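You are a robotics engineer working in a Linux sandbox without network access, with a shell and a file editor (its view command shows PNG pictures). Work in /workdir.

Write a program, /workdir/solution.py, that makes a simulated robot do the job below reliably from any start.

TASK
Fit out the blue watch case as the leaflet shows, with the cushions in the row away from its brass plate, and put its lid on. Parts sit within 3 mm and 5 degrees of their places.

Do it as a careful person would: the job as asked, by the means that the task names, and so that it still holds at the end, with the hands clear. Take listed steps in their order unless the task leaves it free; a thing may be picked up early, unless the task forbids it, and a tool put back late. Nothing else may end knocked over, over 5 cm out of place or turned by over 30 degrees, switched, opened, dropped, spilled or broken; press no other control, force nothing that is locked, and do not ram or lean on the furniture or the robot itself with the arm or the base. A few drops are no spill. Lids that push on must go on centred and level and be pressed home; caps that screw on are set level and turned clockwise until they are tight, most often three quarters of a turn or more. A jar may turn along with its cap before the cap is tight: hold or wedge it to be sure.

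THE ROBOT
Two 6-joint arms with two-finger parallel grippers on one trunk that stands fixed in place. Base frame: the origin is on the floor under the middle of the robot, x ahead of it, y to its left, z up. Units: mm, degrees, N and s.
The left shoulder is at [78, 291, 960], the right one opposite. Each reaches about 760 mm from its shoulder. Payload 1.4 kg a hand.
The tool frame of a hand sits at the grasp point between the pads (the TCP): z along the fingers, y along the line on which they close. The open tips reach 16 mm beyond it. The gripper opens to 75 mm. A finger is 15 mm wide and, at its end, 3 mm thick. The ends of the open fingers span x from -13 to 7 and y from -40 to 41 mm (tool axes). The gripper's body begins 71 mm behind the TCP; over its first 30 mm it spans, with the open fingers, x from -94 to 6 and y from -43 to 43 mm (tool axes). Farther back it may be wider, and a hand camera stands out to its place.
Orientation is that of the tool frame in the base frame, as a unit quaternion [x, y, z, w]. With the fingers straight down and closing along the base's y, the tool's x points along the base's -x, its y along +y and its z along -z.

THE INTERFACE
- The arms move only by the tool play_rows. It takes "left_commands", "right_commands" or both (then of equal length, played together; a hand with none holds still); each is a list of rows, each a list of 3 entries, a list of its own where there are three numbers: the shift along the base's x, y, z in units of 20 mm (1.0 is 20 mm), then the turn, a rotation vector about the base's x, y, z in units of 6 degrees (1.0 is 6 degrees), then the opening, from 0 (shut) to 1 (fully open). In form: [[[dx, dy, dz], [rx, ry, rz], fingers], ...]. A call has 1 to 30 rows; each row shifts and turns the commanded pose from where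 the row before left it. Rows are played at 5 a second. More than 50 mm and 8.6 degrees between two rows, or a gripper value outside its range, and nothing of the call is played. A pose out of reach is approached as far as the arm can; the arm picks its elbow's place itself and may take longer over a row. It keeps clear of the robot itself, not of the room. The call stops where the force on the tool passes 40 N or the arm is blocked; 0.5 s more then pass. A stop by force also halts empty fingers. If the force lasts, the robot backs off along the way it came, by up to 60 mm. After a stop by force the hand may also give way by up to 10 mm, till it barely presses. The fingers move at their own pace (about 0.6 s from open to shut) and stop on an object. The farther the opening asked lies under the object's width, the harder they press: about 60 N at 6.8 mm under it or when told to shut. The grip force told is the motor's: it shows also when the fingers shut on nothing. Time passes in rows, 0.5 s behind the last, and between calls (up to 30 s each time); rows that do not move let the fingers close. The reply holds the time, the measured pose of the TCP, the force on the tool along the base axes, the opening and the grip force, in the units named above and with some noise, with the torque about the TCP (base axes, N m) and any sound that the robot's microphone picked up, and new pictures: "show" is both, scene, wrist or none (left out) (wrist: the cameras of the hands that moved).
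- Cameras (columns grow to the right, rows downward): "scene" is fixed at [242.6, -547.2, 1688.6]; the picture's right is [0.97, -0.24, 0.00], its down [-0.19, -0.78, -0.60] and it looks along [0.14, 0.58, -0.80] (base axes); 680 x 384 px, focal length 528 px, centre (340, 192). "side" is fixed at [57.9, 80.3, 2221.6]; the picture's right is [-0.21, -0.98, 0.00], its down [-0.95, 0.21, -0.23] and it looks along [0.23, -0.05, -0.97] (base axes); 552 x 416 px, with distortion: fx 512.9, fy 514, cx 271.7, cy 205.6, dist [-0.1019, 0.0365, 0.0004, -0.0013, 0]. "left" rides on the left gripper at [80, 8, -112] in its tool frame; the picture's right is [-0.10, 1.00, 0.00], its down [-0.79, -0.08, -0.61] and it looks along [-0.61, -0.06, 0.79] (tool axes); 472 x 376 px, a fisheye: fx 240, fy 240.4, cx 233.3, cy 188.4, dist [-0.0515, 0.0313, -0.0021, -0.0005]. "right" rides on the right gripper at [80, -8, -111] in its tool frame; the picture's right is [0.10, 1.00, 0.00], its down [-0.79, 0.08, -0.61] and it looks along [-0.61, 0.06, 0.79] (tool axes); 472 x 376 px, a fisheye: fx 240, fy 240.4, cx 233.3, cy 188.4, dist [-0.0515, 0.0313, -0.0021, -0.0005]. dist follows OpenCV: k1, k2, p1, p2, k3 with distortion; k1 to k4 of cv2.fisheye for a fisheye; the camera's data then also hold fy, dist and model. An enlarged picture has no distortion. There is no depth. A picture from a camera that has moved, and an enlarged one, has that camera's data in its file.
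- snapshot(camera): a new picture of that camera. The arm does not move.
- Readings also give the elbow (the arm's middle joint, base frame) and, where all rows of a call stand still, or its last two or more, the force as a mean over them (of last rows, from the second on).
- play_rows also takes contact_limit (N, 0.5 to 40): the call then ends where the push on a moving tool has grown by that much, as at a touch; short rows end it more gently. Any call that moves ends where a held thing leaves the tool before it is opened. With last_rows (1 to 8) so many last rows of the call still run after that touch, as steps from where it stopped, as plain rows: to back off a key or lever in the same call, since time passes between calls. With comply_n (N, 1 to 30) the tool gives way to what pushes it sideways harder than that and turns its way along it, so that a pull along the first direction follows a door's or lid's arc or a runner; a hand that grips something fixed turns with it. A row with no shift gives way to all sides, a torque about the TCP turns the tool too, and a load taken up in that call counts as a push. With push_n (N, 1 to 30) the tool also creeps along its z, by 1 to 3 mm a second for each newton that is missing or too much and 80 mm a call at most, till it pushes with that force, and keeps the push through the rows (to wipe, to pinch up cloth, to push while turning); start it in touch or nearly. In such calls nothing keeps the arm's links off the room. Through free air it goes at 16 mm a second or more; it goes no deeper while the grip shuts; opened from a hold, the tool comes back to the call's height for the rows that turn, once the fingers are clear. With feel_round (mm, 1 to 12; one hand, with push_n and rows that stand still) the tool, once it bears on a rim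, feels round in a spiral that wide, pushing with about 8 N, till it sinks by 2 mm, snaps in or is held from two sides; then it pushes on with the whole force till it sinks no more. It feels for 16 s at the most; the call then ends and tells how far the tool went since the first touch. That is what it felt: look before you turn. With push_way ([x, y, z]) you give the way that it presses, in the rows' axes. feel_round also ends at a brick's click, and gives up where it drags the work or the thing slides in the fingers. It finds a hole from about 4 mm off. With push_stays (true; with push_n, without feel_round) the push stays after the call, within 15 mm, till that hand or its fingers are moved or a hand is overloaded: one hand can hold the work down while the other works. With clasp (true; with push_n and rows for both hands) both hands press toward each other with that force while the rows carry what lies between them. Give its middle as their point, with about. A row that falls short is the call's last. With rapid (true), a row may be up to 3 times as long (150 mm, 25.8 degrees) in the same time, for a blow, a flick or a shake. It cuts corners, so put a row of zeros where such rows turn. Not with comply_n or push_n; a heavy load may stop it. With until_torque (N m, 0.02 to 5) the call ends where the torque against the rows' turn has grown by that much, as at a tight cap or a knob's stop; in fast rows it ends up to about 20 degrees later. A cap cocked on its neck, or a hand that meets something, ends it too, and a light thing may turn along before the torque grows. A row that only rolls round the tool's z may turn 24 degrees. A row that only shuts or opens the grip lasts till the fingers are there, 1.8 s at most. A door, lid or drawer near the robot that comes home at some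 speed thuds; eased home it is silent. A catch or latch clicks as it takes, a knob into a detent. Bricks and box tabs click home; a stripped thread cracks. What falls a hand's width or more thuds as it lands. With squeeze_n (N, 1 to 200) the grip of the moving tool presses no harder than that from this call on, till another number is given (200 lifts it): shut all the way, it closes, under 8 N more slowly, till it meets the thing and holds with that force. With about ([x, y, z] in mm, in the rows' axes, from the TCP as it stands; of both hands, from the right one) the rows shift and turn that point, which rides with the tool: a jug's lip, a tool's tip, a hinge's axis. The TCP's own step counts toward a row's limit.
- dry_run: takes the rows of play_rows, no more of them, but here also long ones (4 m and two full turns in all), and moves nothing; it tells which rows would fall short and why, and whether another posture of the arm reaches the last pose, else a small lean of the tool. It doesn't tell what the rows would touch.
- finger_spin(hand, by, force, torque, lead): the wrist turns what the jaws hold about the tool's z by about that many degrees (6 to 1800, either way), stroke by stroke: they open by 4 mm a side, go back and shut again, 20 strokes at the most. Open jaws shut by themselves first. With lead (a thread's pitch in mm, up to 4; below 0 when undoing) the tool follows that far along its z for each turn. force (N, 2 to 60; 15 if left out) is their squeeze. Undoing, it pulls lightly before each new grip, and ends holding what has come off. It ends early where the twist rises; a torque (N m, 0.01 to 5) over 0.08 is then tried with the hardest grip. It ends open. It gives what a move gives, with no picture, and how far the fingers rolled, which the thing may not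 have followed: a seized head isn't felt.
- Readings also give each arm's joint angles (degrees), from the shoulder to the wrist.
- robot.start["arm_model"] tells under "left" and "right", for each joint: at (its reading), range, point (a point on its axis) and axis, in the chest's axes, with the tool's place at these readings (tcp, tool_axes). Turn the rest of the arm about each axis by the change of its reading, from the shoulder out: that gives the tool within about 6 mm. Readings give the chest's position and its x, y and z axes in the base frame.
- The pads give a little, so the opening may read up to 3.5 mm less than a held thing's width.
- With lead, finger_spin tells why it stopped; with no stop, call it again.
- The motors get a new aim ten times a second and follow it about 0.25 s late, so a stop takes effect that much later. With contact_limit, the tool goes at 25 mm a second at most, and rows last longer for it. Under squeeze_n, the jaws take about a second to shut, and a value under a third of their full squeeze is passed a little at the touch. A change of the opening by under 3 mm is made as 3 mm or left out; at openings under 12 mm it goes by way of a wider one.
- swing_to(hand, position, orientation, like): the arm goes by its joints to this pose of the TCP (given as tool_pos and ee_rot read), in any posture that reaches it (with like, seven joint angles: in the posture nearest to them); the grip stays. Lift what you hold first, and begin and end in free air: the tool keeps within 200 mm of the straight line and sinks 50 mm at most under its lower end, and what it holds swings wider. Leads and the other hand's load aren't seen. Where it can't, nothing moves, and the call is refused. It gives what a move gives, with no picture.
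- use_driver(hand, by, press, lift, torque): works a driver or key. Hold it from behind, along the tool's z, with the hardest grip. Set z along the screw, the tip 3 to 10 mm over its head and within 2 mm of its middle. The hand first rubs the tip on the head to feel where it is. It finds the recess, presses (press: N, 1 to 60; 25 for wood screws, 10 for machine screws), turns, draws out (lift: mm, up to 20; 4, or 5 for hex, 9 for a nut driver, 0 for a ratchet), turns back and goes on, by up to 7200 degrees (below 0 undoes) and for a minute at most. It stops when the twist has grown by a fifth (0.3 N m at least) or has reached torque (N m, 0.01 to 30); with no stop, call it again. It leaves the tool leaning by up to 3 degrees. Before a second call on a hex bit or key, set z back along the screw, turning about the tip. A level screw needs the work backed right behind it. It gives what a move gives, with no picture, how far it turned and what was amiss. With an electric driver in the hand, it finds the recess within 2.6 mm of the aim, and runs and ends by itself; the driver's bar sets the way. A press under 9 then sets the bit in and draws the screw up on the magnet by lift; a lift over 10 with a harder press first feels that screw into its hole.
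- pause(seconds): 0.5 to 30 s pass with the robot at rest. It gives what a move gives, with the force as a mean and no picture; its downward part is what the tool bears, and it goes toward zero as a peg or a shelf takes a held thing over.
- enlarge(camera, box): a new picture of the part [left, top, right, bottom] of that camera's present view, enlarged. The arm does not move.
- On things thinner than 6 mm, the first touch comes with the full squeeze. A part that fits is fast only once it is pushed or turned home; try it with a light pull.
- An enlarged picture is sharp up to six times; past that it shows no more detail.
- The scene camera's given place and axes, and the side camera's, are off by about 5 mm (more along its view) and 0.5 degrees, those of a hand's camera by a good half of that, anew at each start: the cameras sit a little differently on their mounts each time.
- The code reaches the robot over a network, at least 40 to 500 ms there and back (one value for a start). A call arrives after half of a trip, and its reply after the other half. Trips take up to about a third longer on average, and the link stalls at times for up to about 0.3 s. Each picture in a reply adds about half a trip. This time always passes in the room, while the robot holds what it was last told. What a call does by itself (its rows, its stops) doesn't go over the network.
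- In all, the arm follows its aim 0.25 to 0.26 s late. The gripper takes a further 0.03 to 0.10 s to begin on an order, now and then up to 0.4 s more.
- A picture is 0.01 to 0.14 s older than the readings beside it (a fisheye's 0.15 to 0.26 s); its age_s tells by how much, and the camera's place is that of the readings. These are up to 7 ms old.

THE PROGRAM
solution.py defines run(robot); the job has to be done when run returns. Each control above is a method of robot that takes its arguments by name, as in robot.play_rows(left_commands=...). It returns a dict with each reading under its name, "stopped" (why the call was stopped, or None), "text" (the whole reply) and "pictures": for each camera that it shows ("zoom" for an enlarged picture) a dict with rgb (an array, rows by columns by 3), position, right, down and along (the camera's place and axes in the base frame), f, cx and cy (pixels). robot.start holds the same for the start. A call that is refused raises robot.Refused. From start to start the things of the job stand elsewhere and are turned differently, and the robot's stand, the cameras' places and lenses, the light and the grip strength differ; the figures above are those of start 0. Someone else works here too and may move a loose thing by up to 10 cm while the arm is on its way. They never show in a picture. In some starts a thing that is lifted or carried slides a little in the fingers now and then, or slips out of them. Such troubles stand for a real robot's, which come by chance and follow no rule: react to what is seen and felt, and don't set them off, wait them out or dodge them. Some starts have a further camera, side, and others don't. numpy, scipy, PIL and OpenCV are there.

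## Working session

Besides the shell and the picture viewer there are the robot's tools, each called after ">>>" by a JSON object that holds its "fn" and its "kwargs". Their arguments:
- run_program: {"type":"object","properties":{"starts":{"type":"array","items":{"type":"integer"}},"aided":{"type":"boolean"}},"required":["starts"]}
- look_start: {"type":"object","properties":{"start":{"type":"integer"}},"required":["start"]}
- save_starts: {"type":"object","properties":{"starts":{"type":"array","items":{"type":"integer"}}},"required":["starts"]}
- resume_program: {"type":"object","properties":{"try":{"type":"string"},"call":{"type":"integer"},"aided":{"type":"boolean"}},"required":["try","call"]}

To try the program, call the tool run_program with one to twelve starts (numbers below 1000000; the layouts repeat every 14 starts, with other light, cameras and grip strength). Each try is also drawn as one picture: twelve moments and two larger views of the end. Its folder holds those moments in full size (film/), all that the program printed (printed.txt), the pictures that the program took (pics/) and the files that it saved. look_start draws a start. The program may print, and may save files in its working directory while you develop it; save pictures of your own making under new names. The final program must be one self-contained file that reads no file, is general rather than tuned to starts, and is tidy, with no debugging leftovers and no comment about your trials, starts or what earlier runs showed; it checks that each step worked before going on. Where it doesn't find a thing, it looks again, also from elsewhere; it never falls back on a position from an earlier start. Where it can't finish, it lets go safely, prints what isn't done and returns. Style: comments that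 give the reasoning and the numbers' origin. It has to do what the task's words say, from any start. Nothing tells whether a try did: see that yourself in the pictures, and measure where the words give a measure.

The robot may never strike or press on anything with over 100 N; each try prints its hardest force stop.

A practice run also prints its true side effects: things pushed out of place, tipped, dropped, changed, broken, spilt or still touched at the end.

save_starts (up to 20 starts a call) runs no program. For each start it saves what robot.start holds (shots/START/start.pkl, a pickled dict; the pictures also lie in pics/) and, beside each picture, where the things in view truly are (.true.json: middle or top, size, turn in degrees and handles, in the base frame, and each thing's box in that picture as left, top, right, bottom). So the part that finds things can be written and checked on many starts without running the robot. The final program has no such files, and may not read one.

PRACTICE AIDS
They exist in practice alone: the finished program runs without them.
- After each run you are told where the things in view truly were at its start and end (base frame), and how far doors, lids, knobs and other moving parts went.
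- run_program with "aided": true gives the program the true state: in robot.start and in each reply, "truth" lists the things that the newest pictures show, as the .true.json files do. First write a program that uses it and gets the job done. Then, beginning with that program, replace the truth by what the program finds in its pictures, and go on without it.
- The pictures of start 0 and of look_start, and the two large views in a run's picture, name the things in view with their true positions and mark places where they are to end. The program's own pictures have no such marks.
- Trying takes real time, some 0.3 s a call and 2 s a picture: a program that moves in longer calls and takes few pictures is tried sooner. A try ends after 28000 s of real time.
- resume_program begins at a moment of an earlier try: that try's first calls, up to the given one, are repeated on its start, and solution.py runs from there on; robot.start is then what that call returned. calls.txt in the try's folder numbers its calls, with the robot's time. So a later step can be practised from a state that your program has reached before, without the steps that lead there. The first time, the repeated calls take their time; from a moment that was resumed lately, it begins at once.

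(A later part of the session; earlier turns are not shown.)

```bash
cd /workdir; cat src/job.py
```

```text
from fit import *
# ------------------------------------------------------------------------------------------------
# The job
# ------------------------------------------------------------------------------------------------

PARK = {side: pose([270, sign * 450, 980], hand_axes(sign * 30, 0)) for side, sign in (('left', 1), ('right', -1))}
# Where the hands look from: x, y, z, heading, lean. The first four show the whole table.
VIEWS = [('left', 340, 260, 970, 0, 0), ('left', 470, 260, 990, 0, 12),
         ('right', 340, -160, 970, 0, 0), ('right', 470, -160, 990, 0, 12),
         ('right', 400, -20, 950, 30, 5), ('right', 400, -300, 970, -15, 5),
         ('left', 400, 420, 970, 20, 5), ('left', 400, 110, 950, -25, 5),
         ('left', 560, 330, 960, 0, 25), ('left', 290, 200, 940, -20, -10),
         ('right', 560, -230, 960, 0, 25), ('right', 290, -200, 940, 20, -10)]
SQUEEZE = {'cushion': 5, 'roll': 20, 'pad': 25, 'coffer': 25, 'case': 30}      # N; the others take the full grip
TOLERANCE = np.array([2.7] * 3 + [4.5] * 3)     # mm and degrees: the task's, less the pictures' error
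PATIENCE = 16               # moves and setbacks in a row that bring no new part into the case


class Job:
    def __init__(self, robot):
        hands = []
        for side in PIVOT:
            hands.append(Hand(side, reading(robot.start, side), camera_pose(robot.start['pictures'][side])))
            hands[-1].set_gap(robot.start[side + '_finger_gap'])
        self.case, self.holder = Node('case'), Node('holder')
        self.parts = [Node(kind) for kind, _ in SEATS]
        # Big things are looked for first, as they hide the small ones and tell most about the hand's error.
        self.world = World(hands, [self.case, self.holder] + sorted(self.parts, key=lambda part: part.kind != 'lid'))
        for divider, y in zip(self.parts, HOLDER_SLOTS):
            divider.parent, divider.local = self.holder, pose([0, y, HOLDER_FOOT])
            self.world.loosen(divider, [1, 0.3, 0.2, 1, 0.1, 0.2])
        self.arms = {hand.kind: Arm(robot, self.world, hand) for hand in hands}
        self.picture = self.colours = self.planner = self.move = self.unchecked = None
        self.plate = np.zeros(3)        # the sum of what the pictures say of the way that the brass plate faces
        self.seated = {}                # for each step that is done, the move that did it
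        self.redone, self.unsure = [], set()    # steps that were undone, and those whose part still sits badly
        self.troubled, self.idle, self.sought = False, 0, []

    # -------------------------------------------------------------------------------------- seeing

    def missing(self):
        return [thing for thing in self.world.things if thing.local is None]

    def carrier(self):
        return next((arm for arm in self.arms.values() if arm.load), None)

    def look(self, arm, pushed=False, trusted=()):
        """Take a picture and fit the world to it. What plainly isn't where it was is looked for anew."""
        world, carrier = self.world, self.carrier()
        self.picture = arm.picture()
        for thing in world.known():
            if thing.parent is None:
                world.loosen(thing, level(2, 0.7) if pushed and thing is self.case else level(0.3, 0.15))
        if carrier:
            world.loosen(carrier.load, [0.15, 0.05, 0.15, 0.05, 0.15, 0.05])
        dbg_held(carrier)
        world.fit(self.picture, world.known() + arm.hand.fingers)
        if carrier:     # now and then its load slides down in the fingers by some mm
            down = np.r_[-carrier.hand.T[2, :3] * [1, 0, 1], 0, 0, 0]
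            self.refit(carrier.load, np.vstack([6 * down, np.diag([0.4, 0.1, 0.4, 0.1, 0.7, 0.1])]), 0.5)
        dbg_held(carrier, self.picture)
        self.colours = Colours(self.picture)
        for thing in world.known():
            if thing.parent is None and thing not in trusted:
                self.confirm(thing)
        given_up = {'long divider', 'short divider'}    # these don't stand on the table
        for thing in self.missing():
            if thing.kind not in given_up and not find(world, self.colours, thing):
                given_up.add(thing.kind)
        if self.case.sightings and not self.seated:
            self.plate += self.colours.plate_side(world, self.case)
            dbg('plate', self.plate * 10)
        dbg_look(self, arm)

    def refit(self, thing, spreads, least=FOUND):
        """See whether clearly more of a thing's edges fit the last picture some way off; if so it is there."""
        world, family = self.world, self.world.family(thing)
        before, (share, count) = world.save(), world.match(self.picture, family)
        world.loosen(thing, spreads)
        world.fit(self.picture, family)
        new_share, new_count = world.match(self.picture, family)
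        better = new_share > least and new_share * new_count > (share + 0.12) * count + 2
        dbg_refit(thing, better, share, count, new_share, new_count, before[1][world.nodes.index(thing)]['local'])
        if not better:
            world.restore(before)
        return better

    def confirm(self, thing):
        """Follow a thing that has been moved, and forget one that the last picture should show but doesn't."""
        family, shape = self.world.family(thing), thing.shape
        shown = self.colours.shown(family)
        if shown > 0.5 and (thing.fallen and thing.kind != 'cushion' or 'divider' in thing.kind):
            overturn(self.world, self.colours, thing)
        share, count = self.world.match(self.picture, family)
        steep = unit(self.picture.camera[:3, 3] - thing.T[:3, 3])[2] > 0.3      # a flat view tells little
        if shown < 0.5 or count < 15:
            return
        if share > FOUND:
            thing.sightings += 1
        elif not self.refit(thing, leeway(shape, thing.T, 6, 8 if thing.kind in SMALL else 2)):
            covered = self.parts[-1].local is None      # a lost lid may lie on it
            least = 0.2 if 'divider' in thing.kind else 0.45        # a divider hardly shows against the liner
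            if shown > 0.7 and steep and (share < least and not covered or not thing.sightings):
                dbg('lost', thing.kind, thing.T[:3, 3])
                self.world.forget(thing)

    def expect(self, thing, planned):
        if thing not in self.world.known() or norm(twist_to(planned, thing.T)) > 20:
            raise Trouble(f'the {thing.kind} has been moved')

    def doubtful(self):
        """Each loose thing has to be seen twice. A part that was sought in vain waits till it is needed."""
        self.sought = [part for part in self.sought if not part.sightings]
        return [thing for thing in self.world.things if not (thing.parent or thing.sightings or thing in self.sought)]

    def survey(self):
        """Look round till everything is found and the plate's side is clear; for a lost thing, first near its last place."""
        views, shots = VIEWS, []
        if self.planner and self.doubtful():
            thing = self.doubtful()[0]
            last = (thing.last_seen if thing.local is None else thing.T)[:2, 3]
            views = sorted(VIEWS, key=lambda view: norm(last - view[1:3] - [40, 0]))
        for side, x, y, z, heading, lean in views:
            if not self.doubtful() and (self.planner or abs(self.plate @ self.case.T[:3, 1]) > 0.5):
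                break
            self.travel(self.arms[side], pose([x, y, z], hand_axes(heading, lean)), 75)
            self.look(self.arms[side])
            self.picture.hand = copy.deepcopy(self.picture.hand)    # the picture is kept, and the hand moves on
            shots.append(self.colours)
            for part in self.parts if self.planner and len(shots) > 1 else ():
                if part in self.doubtful():
                    find_fallen(self.world, shots[-4:], part)
        self.sought += [part for part in self.doubtful() if part in self.parts and self.planner]
        if self.missing() and not self.planner:
            raise Trouble('not found: ' + ', '.join(thing.kind for thing in self.missing()))
        if self.case.local is None:
            raise Trouble('not found: case')
        if not self.seated and self.plate @ self.case.T[:3, 1] > 0:
            self.world.set(self.case, self.case.T @ pose(yaw=180), None, level(3, 1))
        self.planner = self.planner or Planner(self.world, self.case)

    def overlook(self, leans):
        """Point a hand at the case from 150 mm off, with the first of these leans at which one can."""
        middle = apply(self.case.T, 20 * UP)
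        for lean, side in itertools.product(leans, sorted(PIVOT, key=lambda side: norm(middle - PIVOT[side]))):
            x, y, _ = middle - PIVOT[side]
            view = pose(middle, hand_axes(np.degrees(np.arctan2(y, x)), lean)) @ pose([15, 0, -150])
            if self.arms[side].hand.spare(view[None])[0] > 15:
                break
        self.travel(self.arms[side], view, 75)
        self.look(self.arms[side], trusted=[self.case])

    def sits(self, move, strict=False):
        """Whether the last picture shows the part in its seat. One that is not is entered where it is."""
        thing = move.thing
        share, count = self.world.match(self.picture, [thing])
        if count > 15 and share < (SURE if thing.kind == 'lid' else FOUND):
            if not self.refit(thing, [3, 3, 8, 4, 4, 3] if thing.kind in SMALL else [4, 4, 5, 6, 3, 1.5]):
                self.confirm(self.case)
        if self.case.local is None:
            raise Trouble('the case has been moved')
        off = twist_to(move.goal, thing.local)
        dbg('  seated', thing.kind, off, share, count)
        if strict and thing.kind == 'cushion' and abs(off[0]) > 2:      # it may be up to 1 mm farther off than it seems
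            return False
        return (abs(off) < TOLERANCE).all() and (thing.kind != 'lid' or self.world.match(self.picture, [thing])[0] > 0.5)

    def check(self):
        """A part that seems to sit badly gets a second look. So does the lid, and before it all that was in doubt
        and the cushions, which have room to be pushed aside. A divider that has reached the floor is in its slots."""
        last = self.unchecked
        kind = last.thing.kind
        moves = [last] if kind == 'lid' or kind in SMALL and not self.sits(last, True) else []
        if len(self.seated) == len(SEATS) - 1:
            moves += [move for seat, move in self.seated.items()
                      if (move.thing.kind == 'cushion' or seat in self.unsure) and move not in moves]
        for move in moves:
            self.world.loosen(move.thing, [1.5, 0.5, 0.5, 0.5, 0.5, 1])
        if moves:
            self.overlook((30, 40, 50) if kind == 'lid' else (10, 20, 30, 40))
        for move in moves:
            self.unsure.discard(move.seat)
            if self.sits(move, True):
                continue
            if self.redone.count(move.seat) < 2 and np.isfinite(self.planner.to_seat([move.thing], move.seat).cost):
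                print(f'The {move.thing.kind} sits badly, and is taken out again.')
                self.redone.append(self.seated.pop(move.seat).seat)
            elif not self.sits(move):
                self.unsure.add(move.seat)
        self.unchecked = None

    # -------------------------------------------------------------------------------------- moving

    def travel(self, arm, jaws, opening=None, helper=None):
        """One arm works at a time; unless the other helps, it waits at its own side."""
        for other in self.arms.values():
            if other not in (arm, helper):
                self.park(other)
        if opening and not arm.load:
            arm.opening = opening
        arm.travel(jaws, self.planner and self.planner.leaflet)

    def park(self, arm):
        if norm(twist_to(arm.hand.read, PARK[arm.side])[:3]) > 40:
            arm.travel(PARK[arm.side], self.planner and self.planner.leaflet)

    def grip(self, arm, move):
        """Come down on a thing and close the jaws. If it then isn't as it seemed, they let go again."""
        thing, hand = move.thing, move.hand
        edgewise = abs(move.local[2, 1]) > 0.5      # then the fingertips have to bear on the table
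        arm.go(over(thing.T @ move.local, 16), 2 * SLOW)
        arm.go(over(thing.T @ move.local, -5 if edgewise else 1.5))     # the hand sinks by about 1.5 as the jaws bite
        dbg('grip error', twist_to(thing.T @ move.local, hand.jaws.T), arm.felt)
        arrived = norm(twist_to(thing.T @ move.local, hand.jaws.T)[:3]) < 8     # if not, a finger has landed on it
        if arrived:
            arm.set_fingers(0, 20 if edgewise else SQUEEZE.get(thing.kind, 200))
        # A cushion that has tumbled may lie on its side, which looks the same but is 2 mm narrower. The foam
        # gives 0.4 mm for each N, and with the pads' give the right way up then measures 42.3.
        tumbled = thing.kind == 'cushion' and thing.last_seen is not None and thing.parent is None
        central = norm(apply(move.local, TIP * UP) - thing.shape.centre) < 8
        if not (arrived and move.width / 4 < hand.gap < move.width + 4):
            trouble = f'the grip on the {thing.kind} missed'
            self.planner.doubt(move)
            if thing.parent is None:
                self.world.forget(thing)
        elif tumbled and central and hand.gap + 0.4 * arm.squeeze < 41.3:
            trouble = 'the cushion lies on its side'
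            thing.local = thing.local @ overturns(thing.shape, [0, 1, 0])[1]
        else:
            return
        arm.set_fingers(move.opening)
        arm.go(over(hand.jaws.T, 20))
        raise Trouble(trouble)

    def take(self, move):
        """Grip a thing and lift it, or take it over from the other hand."""
        thing, world, hand = move.thing, self.world, move.hand
        arm, giver, planned = self.arms[hand.kind], self.carrier(), thing.T
        awry = giver or thing.fallen
        hidden = world.known() if giver else []     # as the other arm may hide anything
        self.travel(arm, over(planned @ move.local, HOVER), move.opening, giver)
        if giver:       # its error is less well known in so unusual a posture
            world.loosen(thing, np.repeat([4, 1.5], 3))
        self.look(arm, trusted=hidden)
        self.expect(thing, planned)
        self.grip(arm, move)
        if thing.kind in SMALL or awry:
            self.square(thing, hand)
        world.loosen(thing, leeway(thing.shape, thing.T, 1, 8 if move.rough else 2))
        self.look(arm, trusted=hidden + thing.line())
        dbg('gap', hand.gap, move.width, 'in hand', twist_to(inv(move.local), inv(hand.jaws.T) @ thing.T))
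        world.set(thing, thing.T, hand, np.array([0.5, 0.15, 0.5, 0.2, 0.3, 0.15]) * (4 if awry else 1))
        given, self.move = self.move, move
        if giver:
            giver.set_fingers(given.opening)
            giver.go(giver.hand.jaws.T @ pose(-60 * UP), 2 * SLOW)
        elif thing is not self.case:
            arm.rise(20)

    @staticmethod
    def square(thing, hand):
        """The jaws draw a light thing to their middle and turn it square. A cushion they also squash."""
        T, shape, jaws = thing.T, thing.shape, hand.jaws.T
        across = unit(jaws[:3, 1] * [1, 1, not lies_flat(shape, T)])
        along, middle = across @ T[:3, :3], apply(T, shape.centre)
        k = abs(along).argmax()
        turn = np.degrees(np.cross(T[:3, k] * np.sign(along[k]), across))
        shift = across * (across @ (apply(jaws, TIP * UP) - middle))
        T = pose(middle + shift, rot(turn) @ T[:3, :3]) @ pose(-shape.centre)
        thing.local = inv(thing.parent.T) @ T if thing.parent else T
        if thing.kind == 'cushion':
            thing.shape = cushion_shape(np.where(np.arange(3) == k, (hand.gap + 0.5) / (shape.high - shape.low), 1))

    def let_go(self, arm, T, parent, spreads):
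        """Open the hand, and enter its load at that pose."""
        thing = arm.load
        thing.shape = SHAPES[thing.kind]
        self.world.set(thing, T, parent, spreads)
        arm.set_fingers(float(release(self.move.width)))

    def put_down(self, arm, goal):
        """Set the load on the table; the case only slides there."""
        thing, move = arm.load, self.move

        def on_table(T):
            return laid_down(thing.shape, T) if lies_flat(thing.shape, goal) else T

        def resting():
            """The jaws go where they were planned to; the thing keeps any turn that it took in them."""
            return arm.jaws_for(on_table(goal @ move.local @ inv(arm.hand.jaws.T) @ thing.T))

        if thing is self.case:
            arm.go(resting())
        else:
            self.travel(arm, raised(resting(), 25))
            self.look(arm)
            arm.go(raised(resting(), 8))
            arm.go(raised(resting(), -1), CREEP)
        dbg('put down at', twist_to(goal, thing.T))
        self.let_go(arm, on_table(thing.T), None, level(2, 2))
        arm.rise(HOVER, 2 * SLOW)
        self.look(arm)

    def put_back(self, arm):
        """Return the load to where it was taken from, so that it can be taken anew."""
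        parent, local = self.move.origin
        if parent is None:
            return self.put_down(arm, local)
        if parent.local is None:
            raise Trouble(f'not found: {parent.kind}')
        planned, height = parent.T, local[2, 3]
        self.travel(arm, arm.jaws_for(raised(planned @ local, 35)))
        self.look(arm)
        self.expect(parent, planned)
        Fitting(parent, arm, local, None).pass_through((height + 35, 0, 0), (height - 3, 0, 0))
        self.let_go(arm, parent.T @ local, parent, [1.5, 0.5, 2, 1, 1, 0.5])
        arm.rise(HOVER, 2 * SLOW)

    def seat(self, arm, move):
        """Bring the load into its seat. False if it can't be done with this grip."""
        thing, planned = move.thing, self.case.T

        def look(pushed=False):
            self.look(arm, pushed)
            self.expect(self.case, planned)

        def drop():
            grip = inv(thing.T) @ arm.hand.jaws.T
            if np.isinf(entry_cost(arm.hand, thing.kind, self.case.T, move.goal, grip[None], 40, -6))[0]:
                return np.inf
            return self.planner.drop(thing, move.goal, grip[None], np.array([move.width]))[0]

        if drop() > DROP + 1:
            return False
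        above = raised(move.goal, RIM + 28 - move.goal[2, 3])
        if thing.kind == 'lid':     # it hides what is under it, so the case is first looked at from beside
            side = np.sign(apply(inv(planned), PIVOT[arm.side])[1])
            self.travel(arm, arm.jaws_for(planned @ pose([0, side * 110, 20]) @ above))
            look()
            arm.go(arm.jaws_for(self.case.T @ above), 2 * SLOW)
        else:
            self.travel(arm, arm.jaws_for(planned @ above))
            look()
        while move.attempts < len(AIMS) and drop() <= DROP + 1:
            move.attempts += 1
            if Fitting(self.case, arm, move.goal, look).enter(move.attempts - 1, drop):
                break
        else:
            return False
        spreads = [0.5, 0.3, 2, 0.5, 1, 0.1] if 'divider' in thing.kind else [1, 1, 1, 1, 1, 1]
        self.seated[move.seat] = self.unchecked = move
        self.let_go(arm, self.case.T @ move.goal, self.case, abs(np.kron(np.eye(2), move.goal[:3, :3]) @ spreads))
        arm.rise(2 * HOVER if thing.kind == 'lid' else HOVER, 2 * SLOW)
        self.look(arm, pushed=True, trusted=[self.case])
        return True

    def recover(self):
        """After a setback: see what the hands still hold, and lift them clear."""
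        for arm in self.arms.values():
            arm.settle()
            thing = arm.load
            if thing is self.case:
                self.let_go(arm, laid_down(thing.shape, thing.T), None, level(10, 5))
            elif thing and arm.hand.gap < self.move.width / 4:
                print(f'The {thing.kind} has slipped out of the hand.')
                thing.shape = SHAPES[thing.kind]
                self.world.forget(thing)
            elif not thing and arm.opening == 0 and arm.hand.gap > 2:       # it was stopped while gripping
                arm.set_fingers(arm.hand.gap + 12)
            if arm.hand.T[2, 3] < SAFE_Z + HOVER:
                arm.rise(HOVER)
        self.troubled = False

    # ------------------------------------------------------------------------------------ deciding

    def next_move(self):
        planner, done = self.planner, [move.thing for move in self.seated.values()]
        seats = [seat for seat in range(len(SEATS)) if seat not in self.seated]
        loose = [part for part in self.parts if part not in done and part in self.world.known()]
        fallen = [part for part in loose if part.fallen]
        things = fallen or [part for part in loose if part.kind == SEATS[seats[0]][0]]
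        if not things:
            self.sought, self.idle = [], self.idle + 2      # a whole search counts like three moves
            raise Trouble(f'not found: {SEATS[seats[0]][0]}')
        pressed = self.idle and planner.case_room() < 1     # failed attempts drag the case along
        if not fallen and (not self.seated or pressed or planner.case_cost(self.case.T[None], seats[:1])[0] > 4):
            move = planner.shift_case(seats)
            if move.cost < -5:
                return move
        things = [part for part in things if part.parent is self.case] or things     # one that sits badly comes first
        seat = next(seat for seat in seats if SEATS[seat][0] == things[0].kind)
        move = planner.rescue(things[0], seat) if fallen else planner.to_seat(things, seat)
        if np.isinf(move.cost):
            others = [part for part in loose if part.kind in SMALL and part is not things[0]] + [self.case] * bool(fallen)
            move = cheapest([move] + planner.make_room(things[0], others, seats))
        if np.isinf(move.cost):
            if fallen:      # it may lie otherwise than it seemed to
                self.world.forget(fallen[0])
            raise Trouble(f'no hand can take the {things[0].kind} to its place')
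        return move

    def carry(self):
        """Make the next move, or go on with the one under way."""
        if not self.carrier():
            move = self.next_move()
            dbg_move(move)
            self.take(move)
        if self.move.then:
            self.travel(self.carrier(), self.carrier().jaws_for(self.move.goal))
            self.look(self.carrier())
            dbg_move(self.move.then)
            self.take(self.move.then)
        move, arm = self.move, self.carrier()
        if move.seat is None:
            self.put_down(arm, move.goal)
        elif not self.seat(arm, move):
            print(f'The {move.thing.kind} does not go in as it is held, and is put back.')
            self.planner.doubt(move)
            self.put_back(arm)

    def run(self):
        most = 0
        while (len(self.seated) < len(SEATS) or self.unchecked) and self.idle < PATIENCE:
            dbg_checkpoint(self)
            try:
                if self.troubled:
                    self.recover()
                self.survey()
                if not self.unchecked:
                    self.carry()
                if self.unchecked:
                    self.check()
            except Exception as trouble:    # a refused call or a failed fit counts too: the hands must end safely
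                print(f'Setback: {trouble}.')
                dbg_error(trouble)
                self.troubled = True
            most, self.idle = (len(self.seated), 0) if len(self.seated) > most else (most, self.idle + 1)
        self.finish()

    def finish(self):
        """Lay down anything that is still held, take the hands away and report."""
        try:
            if self.troubled:
                self.recover()
            if self.carrier():
                self.put_back(self.carrier())
            for arm in self.arms.values():
                self.park(arm)
        except Trouble as trouble:
            print(f'Setback: {trouble}.')
        undone = [kind for seat, (kind, _) in enumerate(SEATS) if seat not in self.seated or seat in self.unsure]
        print('Not in place: ' + ', '.join(undone) + '.' if undone else 'The case is fitted out and its lid is on.')


def run(robot):
    Job(robot).run()
```

```bash
cd /workdir; cat src/plan.py
```

```text
from fall import *
# ------------------------------------------------------------------------------------------------
# Planning: which hand takes a thing how, and where it puts it
# ------------------------------------------------------------------------------------------------

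# The leaflet's steps, in the case's axes: the brass plate is on the side of -y.
CELLS = (-90, -30, 30, 90)
SEATS = ([('long divider', pose([0, 0, FLOOR]))]
         + [('short divider', pose([x, 0, FLOOR], yaw=90)) for x in (-PITCH, 0, PITCH)]
         + [('cushion', pose([x, 30, FLOOR])) for x in CELLS]
         + [('roll', pose([CELLS[0] + x, -30, FLOOR])) for x in (-18.6, 18.6, 0)]
         + [('pad', pose([CELLS[1], -30, FLOOR])), ('coffer', pose([CELLS[3], -30, FLOOR])),
            ('lid', pose([0, 0, SHELL]))])

# These come down tilted toward the dividers, which give way and are lower than the liner: mm on their 55.
DIPS = {'roll': (0, 9), 'pad': (-9, 9), 'coffer': (-9, 9)}

HIGH = 2.5          # a hold of this cost serves to take a part out of the case again
ROUGH = 3           # a hold of this cost only serves to fetch a thing from the end of the arm's reach
# Where the fingertips go on each kind: x, y, z, the headings, the width between the pads, a cost. The
# jaws close across the heading and turn a thing square if that is askew. At heading 0 the camera
# is on the side of -x. Each hold also serves after the turns that leave the thing alike.
HOLDS = {
    'long divider': [(x, 0, z, (0,), 4, abs(x + 22) / 50) for x, z in
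                     ((-90, 9), (-75, 9), (-45, 13.5), (-20, 9), (15, 9), (45, 13.5), (75, 9))],
    'short divider': [(x, 0, 13.5, (0,), 4, abs(x - 30) / 80) for x in (-42, -26, 30, 42)],
    'cushion': [(0, 0, 27, (90,), 44, 0), (0, 0, 27, (0,), 54.5, 0.5), (0, 0, 33, (90,), 44, HIGH),
                (0, 0, 36, (90,), 44, HIGH), (0, 0, 26, (68, 112), 54, ROUGH), (0, 0, 26, both(22), 60, ROUGH)],
    'roll': [(0, 0, 26, (90,), 18, 0), (0, 0, 26, (0,), 55, 0.5), (0, 0, 34, (0,), 55, HIGH),
             (0, 0, 25, (68, 112), 25, ROUGH)],
    'pad': [(0, 0, 27, (0,), 55, 0), (0, 0, 34, (0,), 55, HIGH)],
    'coffer': [(0, 0, 20, (0,), 55, 0)],
    'lid': [(x, 0, 42, (0,), 16, abs(x) / 10) for x in (-10, 0, 10)]
           + [(x, 0, 40, (-22, 0, 22), 22, ROUGH) for x in both(22)],
    'case': [(x, y, 20, (0,), 8.5, abs(x) / 90) for x in CELLS for y in both(62.2)]
            + [(x, y, 20, (90,), 8.5, 1) for x in both(122.2) for y in both(30)],
}
LEANS = (-10, 0, 10, 20, 28, 35, 42, 48, 54, 60, 66)
# A fallen part is taken from any side: the height aimed at, the heading, the width, how far the tips stop short.
ANYHOW = {'cushion': [(21, 90, 44, (-3, 5)), (21, 0, 54.5, (-3, 5))], 'pad': [(20, 0, 55, (0, 9))],
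          'roll': [(20, 90, 18, (0, 9)), (20, 0, 55, (0,))], 'coffer': [(15, 0, 55, (0, 6)), (33, 0, 12.8, (0,))]}
# A divider that lies flat is taken by its edges, at these x.
EDGEWISE = {'long divider': (-80, -30, 30, 80), 'short divider': (-45, -20, 20, 45)}
TIP = 16.0          # from the TCP to the fingertips
DROP = 24.0         # a part let go this far above its seat is still 4 mm deep between the dividers
HOVER = 45.0        # a hand looks from this far above where it grips or lets go

# The leaflet leans back behind the case; this is the room that it may take, with y away from the robot.
LEAFLET = Shape(Solid(prism([(95, 0), (300, 0), (300, 250), (220, 250)], both(170)) @ rot([0, 0, -90]), 'paper'))


def alike(kind):
    """The turns after which a kind looks the same."""
    return [pose(yaw=yaw) for yaw in range(0, 360, SYMMETRY.get(kind, 180))]


class Grips:
    """All ways to hold a kind: the jaws' poses in its axes, their widths and costs."""

    def __init__(self, kind):
        rows = [(pose([x, y, z], hand_axes(heading, lean)), width, lean, cost)
                for x, y, z, headings, width, cost in HOLDS[kind] for heading in headings for lean in LEANS]
        # The grips for fallen parts get an endless lean, which rules them out for the others.
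        rows += [(pose(z * UP, hand_axes(heading, lean)) @ pose(-short * UP), width, np.inf, 1 + short / 8 + (z > 30))
                 for z, heading, width, shorts in ANYHOW.get(kind, ()) for short in shorts for lean in range(0, 360, 10)]
        rows += [(pose([x, 0, 13.85], rot([side, 0, 0])) @ pose(UP * (0.8 + abs(lean) / 10), hand_axes(0, lean)), 27.7, np.inf, 1)
                 for x in EDGEWISE.get(kind, ()) for side in both(90) for lean in range(-15, 61, 15)]
        rows = [(turn @ tips @ pose(-TIP * UP), *rest) for turn in alike(kind) for tips, *rest in rows]
        self.local, self.width, lean, self.hold = map(np.array, zip(*rows))
        self.opening = np.minimum(self.width + np.where(self.hold == HIGH, 10, 16), 75.0)
        self.rough = self.hold == ROUGH
        self.cost = self.hold + ((lean - 12) / 22) ** 2     # a little lean shows both the thing and its place best
        self.seat_cost = np.where(self.rough, np.inf, self.cost)
        if kind in SMALL:       # with much lean the camera looks along the cell's top, and can't judge how far off it is
            self.seat_cost += (np.maximum(lean - 22, 0) / 12) ** 2
        if kind in ('cushion', 'roll'):     # they have play along the case's x, so the jaws must centre them that way
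            self.seat_cost[abs(self.local[:, 0, 1]) < 0.5] = np.inf


GRIPS = {kind: Grips(kind) for kind in HOLDS}


def release(width):
    """The opening at which the jaws let go; under 12 mm they would first open wider."""
    return np.maximum(width + 7, 16)


def hand_parts(gap):
    """Points on the hand in the tool's axes. Those on its body and camera lie 6 mm outside them."""
    stations = np.vstack([np.linspace(*FINGER[:2], 9), np.linspace(*FINGER[1:], 7)[1:]])
    fingers = [[(x, side * (gap / 2 + y), z) for z, x0, x1, y0, y1 in stations for x in (x0, x1) for y in (y0, y1)]
               for side in both(1)]
    body = corners((-100, -60, -20, 16), (-62, -31, 0, 31, 62), (-58, -105))
    camera = corners((62, 80, 98), (-26, -9, 9, 26), (-94, -112, -130))
    return *fingers, body, camera


def hand_points(gap):
    return np.vstack(hand_parts(gap))


def outline(shape):
    """Points every 10 mm round a shape's footprint, a little above its foot."""
    low, high = shape.low, shape.high
    xs, ys = (np.linspace(low[k], high[k], int((high[k] - low[k]) / 10) + 2) for k in (0, 1))
    return np.array(corners(xs, ys[[0, -1]], (8, 20)) + corners(xs[[0, -1]], ys, (8, 20)))


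def clearance(points, obstacles, enough=12.0):
    """The least distance of each set of points from the obstacles, as far as it is under enough."""
    flat = points.reshape(-1, 3)
    least = np.full(len(flat), enough)
    for shape, T in obstacles:
        local = apply(inv(T), flat)
        near = np.flatnonzero(((local > shape.low - enough) & (local < shape.high + enough)).all(1))
        for solid in shape.solids if len(near) else ():
            distance = (local[near] @ solid.planes[:, :3].T + solid.planes[:, 3]).max(1)
            least[near] = np.minimum(least[near], distance)
    return least.reshape(points.shape[:-1]).min(-1)


def reach_cost(hand, jaws, rise=HOVER, least=3):
    """Nothing with 35 mm to spare. A nearly stretched arm swings, and has no room for corrections."""
    spare = np.minimum(hand.spare(jaws), hand.spare(raised(jaws, rise)))
    return np.where(spare > least, (np.maximum(35 - spare, 0) / 12) ** 2, np.inf)


def entry_cost(hand, kind, case, goal, grips, rise=55, least=3):
    """The reach cost of a seat with each grip, for a part that is level or tilted as it comes down."""
    goals = [goal]
    if kind in DIPS:
        goals.append(nudged(goal, np.r_[0, 0, 0, np.cross(UP, np.degrees(np.r_[DIPS[kind], 0] / 55))]))
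    return np.max([reach_cost(hand, (case @ T)[..., None, :, :] @ grips, rise, least) for T in goals], 0)


def slant_cost(jaws):
    """The fingers should point down, and close along a level line."""
    tilt, roll = np.degrees(np.arccos(-0.9999 * jaws[..., 2, 2])), np.degrees(np.arcsin(0.9999 * jaws[..., 2, 1]))
    return np.where(tilt < max(LEANS) + 1, (tilt / 35) ** 2 + (roll / 20) ** 2, np.inf)


def hold_costs(thing):
    grips = GRIPS[thing.kind]
    return grips.hold + slant_cost(thing.T @ grips.local) if thing.fallen else grips.cost


class Move:
    """One carry: a hand holds a thing by a grip, and takes it to a goal (in the case's axes for a seat)."""

    def __init__(self, cost, hand, thing, grip, goal, seat=None):
        grips = GRIPS[thing.kind]
        self.cost, self.hand, self.thing, self.goal, self.seat = cost, hand, thing, goal, seat
        self.local, self.width, self.opening = grips.local[grip], grips.width[grip], grips.opening[grip]
        self.rough, self.origin, self.attempts = grips.rough[grip], (thing.parent, thing.local), 0
        self.then = None        # the other hand's move, if that takes the thing over at the goal


def cheapest(moves):
    return min(moves, key=lambda move: move.cost)


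class Planner:
    def __init__(self, world, case):
        self.world, self.case = world, case
        self.leaflet = (LEAFLET, case.T @ pose(yaw=0 if case.T[0, 1] > 0 else 180))
        # The table is known to be there wherever things stood at first, and between them.
        feet = np.vstack([apply(thing.T, outline(thing.shape))[:, :2] for thing in world.known()])
        self.table, self.bounds = ConvexHull(feet).equations, (feet.min(0), feet.max(0))
        self.doubts = {(hand, kind): np.zeros(len(GRIPS[kind].cost)) for hand in world.hands for kind in GRIPS}

    def doubt(self, move):
        """A grip that has failed costs more from now on, and so do those near it."""
        apart = [norm(twist_to(move.local, local)) for local in GRIPS[move.thing.kind].local]
        self.doubts[move.hand, move.thing.kind] += 1.5 * np.exp(-np.square(apart) / 200)

    def obstacles(self, without=()):
        return [(thing.shape, thing.T) for thing in self.world.known() if thing not in without] + [self.leaflet]

    def on_table(self, points, over=0.0):
        return (points[..., :2] @ self.table[:, :2].T + self.table[:, 2]).max((-1, -2)) < over

    @staticmethod
    def room(jaws, gaps, obstacles):
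        """The hand's clearance from the table and the obstacles, at each pose and opening."""
        least = np.zeros(len(jaws))
        for gap in set(gaps):
            points = apply(jaws[gaps == gap], hand_points(gap))
            least[gaps == gap] = np.minimum(clearance(points, obstacles), points[..., 2].min(1) - TABLE_Z)
        return least

    def table_cost(self, hand, kind, T, obstacles, usable=True):
        """For each grip, the cost of taking or leaving a thing that rests at T."""
        grips = GRIPS[kind]
        jaws = T[..., None, :, :] @ grips.local
        cost = np.broadcast_to(np.where(usable, self.doubts[hand, kind], np.inf), jaws.shape[:-2]).copy()
        cost[np.isfinite(cost)] += reach_cost(hand, jaws[np.isfinite(cost)])
        open_to = np.broadcast_to(grips.opening, cost.shape)
        maybe = np.isfinite(cost)
        room = self.room(jaws[maybe], open_to[maybe], obstacles)
        cost[maybe] += np.where(room > 1.5, np.maximum(6 - room, 0), np.inf)
        return cost

    def drop(self, thing, goal, local, width):
        """How far above a seat the hand must let go, for its fingers to stay off the walls and the other parts."""
        heights = np.arange(0.0, 30)
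        jaws = (self.case.T @ pose(np.outer(heights, UP)) @ goal)[:, None] @ local
        gaps = np.broadcast_to(release(width), jaws.shape[:2])
        room = self.room(jaws.reshape(-1, 4, 4), gaps.ravel(), self.obstacles([thing])).reshape(gaps.shape)
        return np.where(room[-1] > 0.5, ((room <= 0.5) * (heights + 1)[:, None]).max(0), np.inf)

    def seat_costs(self, thing, seat):
        """The seat's poses that look alike, and for each hand the cost of each of them with each grip."""
        grips = GRIPS[thing.kind]
        goals = np.array([SEATS[seat][1] @ turn for turn in alike(thing.kind)])
        costs = {}
        for hand in self.world.hands:
            costs[hand] = entry_cost(hand, thing.kind, self.case.T, goals, grips.local) + grips.seat_cost
            for goal, cost in zip(goals, costs[hand]):
                maybe = np.isfinite(cost)
                if maybe.any():
                    drop = self.drop(thing, goal, grips.local[maybe], grips.width[maybe])
                    cost[maybe] += np.where(drop < (DROP if thing.kind in SMALL else 4), drop / 8, np.inf)
        return goals, costs

    def take_costs(self, thing, without=()):
        obstacles = self.obstacles(without)
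        return {hand: self.table_cost(hand, thing.kind, thing.T, obstacles) for hand in self.world.hands}

    def to_seat(self, things, seat):
        """The best first move that brings one of these things to a seat, directly or by way of a free spot."""
        goals, seating = self.seat_costs(things[0], seat)
        taking = {thing: self.take_costs(thing) for thing in things}
        moves = []
        for thing in things:
            for hand, cost in taking[thing].items():
                total = seating[hand] + cost
                goal, grip = np.unravel_index(total.argmin(), total.shape)
                moves.append(Move(total.min(), hand, thing, grip, goals[goal], seat))
        least = min(cost.min() for cost in seating.values())
        if cheapest(moves).cost > least + (30 if 'divider' in things[0].kind else 3):      # a divider topples easily
            grips = GRIPS[things[0].kind]
            moves += self.to_spot(min(things, key=lambda thing: np.min([*taking[thing].values()] + grips.cost)), seat)
        return cheapest(moves)

    def stops(self, thing, seat):
        """Free spots for a thing on its way to a seat, and what it costs to go by each."""
        seating = {hand: cost.min(0) for hand, cost in self.seat_costs(thing, seat)[1].items()}
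        least = np.min([*seating.values()])
        spots, obstacles = self.free_spots(thing), self.obstacles([thing])
        onward = np.min([self.table_cost(hand, thing.kind, spots, obstacles, cost < least + 3) + cost
                         for hand, cost in seating.items()], (0, 2))
        # Where no spot will do at once, one that is nearer to the robot is a step forward.
        return spots, np.minimum(onward, 15 + spots[:, 0, 3] / 20) + norm(spots[:, :3, 3] - thing.T[:3, 3]) / 400 + 2

    def to_spot(self, thing, seat):
        """For each hand, the best move of a thing to a free spot from which it is easy to seat."""
        (spots, onward), obstacles, moves = self.stops(thing, seat), self.obstacles([thing]), []
        for hand, first in self.take_costs(thing).items():
            first = first + GRIPS[thing.kind].cost
            total = (self.table_cost(hand, thing.kind, spots, obstacles, first < first.min() + 4) + first) / 2 + onward[:, None]
            spot, grip = np.unravel_index(total.argmin(), total.shape)
            moves.append(Move(total.min(), hand, thing, grip, spots[spot]))
        return moves

    def rescue(self, thing, seat):
        """The best move that stands a fallen thing on a free spot, or takes a divider straight to its seat."""
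        grips, hands, obstacles = GRIPS[thing.kind], self.world.hands, self.obstacles([thing])
        spots, onward = self.stops(thing, seat)
        spots, onward, slant = spots[:150], onward[:150, None], slant_cost(grips.local)
        taking = {hand: cost + hold_costs(thing) for hand, cost in self.take_costs(thing).items()}
        leaving = {hand: self.table_cost(hand, thing.kind, spots, obstacles, np.isfinite(slant)) + slant + grips.hold + onward
                   for hand in hands}
        goals, seating = self.seat_costs(thing, seat)
        seating = {hand: cost + (-4 if 'divider' in thing.kind else np.inf) for hand, cost in seating.items()}
        ending = {hand: np.minimum(seating[hand].min(0), leaving[hand].min(0)) for hand in hands}

        def last_move(cost, hand, grip):
            at_seat, at_spot = seating[hand][:, grip], leaving[hand][:, grip]
            spot = spots[at_spot.argmin()]
            move = Move(cost, hand, thing, grip, *((goals[at_seat.argmin()], seat) if at_seat.min() < at_spot.min() else [spot]))
            move.origin = None, spot
            return move

        totals = {hand: taking[hand] + ending[hand] for hand in hands}
        moves = [last_move(total.min(), hand, total.argmin()) for hand, total in totals.items()]
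        if cheapest(moves).cost > 22 and thing.kind in SMALL:
            moves += self.halfway(thing, spots, taking, ending)
        # What one hand can't turn far enough, it holds out to the other.
        for giver, taker in itertools.permutations(hands) if cheapest(moves).cost > (25 if 'divider' in thing.kind else 60) else ():
            cost, first, then, meeting = self.meeting(thing, giver, taker, taking[giver], ending[taker])
            moves.append(Move(cost + 10, giver, thing, first, meeting))
            moves[-1].then = last_move(cost, taker, then)
        return cheapest(moves)

    def halfway(self, thing, spots, taking, ending):
        """For each hand, the best move that lays a fallen part on its side, where one more move can stand it up."""
        grips, shape, obstacles, moves = GRIPS[thing.kind], thing.shape, self.obstacles([thing]), []
        sides = [laid_down(shape, turn) for axis in np.eye(3)[:2] for turn in overturns(shape, axis)[1::2]]
        poses = raised(spots, -TABLE_Z) @ np.resize(sides, spots.shape)
        slant = slant_cost(poses[:, None] @ grips.local) + grips.hold
        there = {hand: self.table_cost(hand, thing.kind, poses, obstacles, np.isfinite(slant + np.minimum(first, ending[hand]))) + slant
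                 for hand, first in taking.items()}
        onward = np.min([there[hand] + ending[hand] for hand in there], (0, 2))
        for hand, first in taking.items():
            total = (first + there[hand]) / 2 + onward[:, None] + 2
            where, grip = np.unravel_index(total.argmin(), total.shape)
            moves.append(Move(total.min(), hand, thing, grip, poses[where]))
            moves[-1].origin = None, poses[where]
        return moves

    def meeting(self, thing, giver, taker, *costs):
        """The cost, the two grips and the pose for passing a thing on, between the arms and well above the table."""
        grips, rng = GRIPS[thing.kind], self.world.rng
        axes = rot(rng.normal(0, 35, (4000, 3)) * [1, 1, 0]) @ rot(np.outer(rng.uniform(0, 360, 4000), UP))
        poses = pose(rng.uniform([320, -80, 880], [500, 80, 940], (4000, 3)), axes)
        chosen, holding = [np.argsort(cost)[:24] for cost in costs], []
        for hand, cost, some in zip((giver, taker), costs, chosen):
            jaws = poses[:, None] @ grips.local[some]
            own_side = apply(jaws, WRIST)[..., 1] * np.sign(PIVOT[hand.kind][1]) > 90
            total = np.where(own_side & (jaws[..., 2, 2] < 0.1), cost[some] + 3 * (1 + jaws[..., 2, 2]) ** 2, np.inf)
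            total[np.isfinite(total)] += reach_cost(hand, jaws[np.isfinite(total)])
            holding.append(total)
        total = holding[0][:, :, None] + holding[1][:, None]
        hands = [[(Shape(*[Solid(part, 'black', False) for part in hand_parts(grips.opening[grip])]), grips.local[grip])
                  for grip in some] for some in chosen]
        points = [np.array([apply(T, shape.points) for shape, T in each]) for each in hands]
        room = np.minimum([clearance(points[1], [hand]) for hand in hands[0]],
                          np.transpose([clearance(points[0], [hand]) for hand in hands[1]]))
        total += np.where(room > 4, (12 - room) / 2, np.inf)
        total += np.maximum(TABLE_FRONT + 170 - poses[:, 0, 3], 0)[:, None, None] / 15      # what falls should land on the table
        where, first, then = np.unravel_index(total.argmin(), total.shape)
        return total.min(), chosen[0][first], chosen[1][then], poses[where]

    def make_room(self, thing, others, seats):
        """Moves that take away the one of the other things that is most in the way of the best grip on a thing."""
        grips = GRIPS[thing.kind]
        cost = np.min([*self.take_costs(thing, others).values()], 0) + hold_costs(thing)
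        points = apply(thing.T @ grips.local[cost.argmin()], hand_points(grips.opening[cost.argmin()]))
        rooms = [clearance(points, [(other.shape, other.T)]) for other in others]
        if np.isinf(cost.min()) or min(rooms, default=np.inf) > 6:
            return []
        other = others[np.argmin(rooms)]
        if other is self.case:
            return [self.shift_case(seats, thing)]
        return self.to_spot(other, [kind for kind, _ in SEATS].index(other.kind))

    def free_spots(self, thing):
        """Level poses on the table, anywhere and close by, with 15 mm of room round the thing."""
        rng = self.world.rng
        places = np.vstack([rng.uniform(*self.bounds, (3000, 2)), rng.normal(thing.T[:2, 3], 60, (1000, 2))])
        yaws = np.r_[rng.uniform(0, 360, 3000), rng.normal(yaw_of(thing.T), 30, 1000)]
        spots = rng.permutation(pose(np.c_[places, np.full(4000, TABLE_Z)], yaw=yaws))
        spots = spots[self.on_table(apply(spots, 0.6 * thing.shape.points))]
        room = clearance(apply(spots, outline(thing.shape)), self.obstacles([thing]), 15)
        return spots[room >= room.max()][:400]

    def case_cost(self, poses, seats):
        """How awkward the remaining seats are to reach, for each pose of the case."""
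        total = np.zeros(len(poses))
        for seat in seats:
            kind, place = SEATS[seat]
            grips, costs = GRIPS[kind], []
            racked = [thing for thing in self.world.known() if thing.kind == kind and thing.parent not in (None, self.case)]
            for hand in self.world.hands:
                cost = grips.seat_cost
                if racked:      # a divider goes in as it was taken from the holder
                    cost = cost + self.table_cost(hand, kind, racked[0].T, self.obstacles())
                usable = np.flatnonzero(cost < 12)
                for turn in alike(kind) if racked else alike(kind)[:1]:
                    each = entry_cost(hand, kind, poses, place @ turn, grips.local[usable]) + cost[usable]
                    costs.append(each.min(1, initial=np.inf))
            total += np.minimum(np.min(costs, 0), 60 if seat == seats[0] else 15)
        return total

    def case_room(self):
        return clearance(apply(self.case.T, outline(self.case.shape)), self.obstacles(self.world.family(self.case)))

    def shift_case(self, seats, wedged=None):
        """The best slide of the case for the remaining seats, or to free a part that is wedged against it.
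        Its cost is what it gains, with a minus sign."""
        case, rng = self.case, self.world.rng
        others, rim = self.obstacles(self.world.family(case)), outline(case.shape)
        twists = rng.normal(size=(3000, 6)) * [1, 1, 0, 0, 0, 0.3] * rng.choice([15, 40, 90], (3000, 1))
        keep_off = min(self.case_room(), 8)
        for share in (1, 0.75, 0.5, 0.25):
            points = apply(nudged(case.T, share * twists), rim)
            twists = twists[self.on_table(points, 10) & (clearance(points, others) >= (11 if share == 1 else keep_off - 1))]
        twists = np.vstack([np.zeros(6), twists[:200]])
        poses = nudged(case.T, twists)
        cost = self.case_cost(poses, seats) + (norm(twists[:, :3]) + 3 * abs(twists[:, 5])) / 40
        cost[0] += 10 * (keep_off < 1)      # it touches something, and would push that along
        if wedged:      # it may topple toward the case, and a finger has to fit in after that
            cost += 2 * (45 - clearance(apply(poses, rim), [(wedged.shape, wedged.T)], 45))
        moves = []
        for index in np.argsort(cost)[:10]:
            for hand in self.world.hands:
                total = (self.table_cost(hand, 'case', case.T, self.obstacles())
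                         + self.table_cost(hand, 'case', poses[index], others) + GRIPS['case'].cost)
                moves.append(Move(cost[index] - cost[0] + total.min() / 3, hand, case, total.argmin(), poses[index]))
        return cheapest(moves)
```

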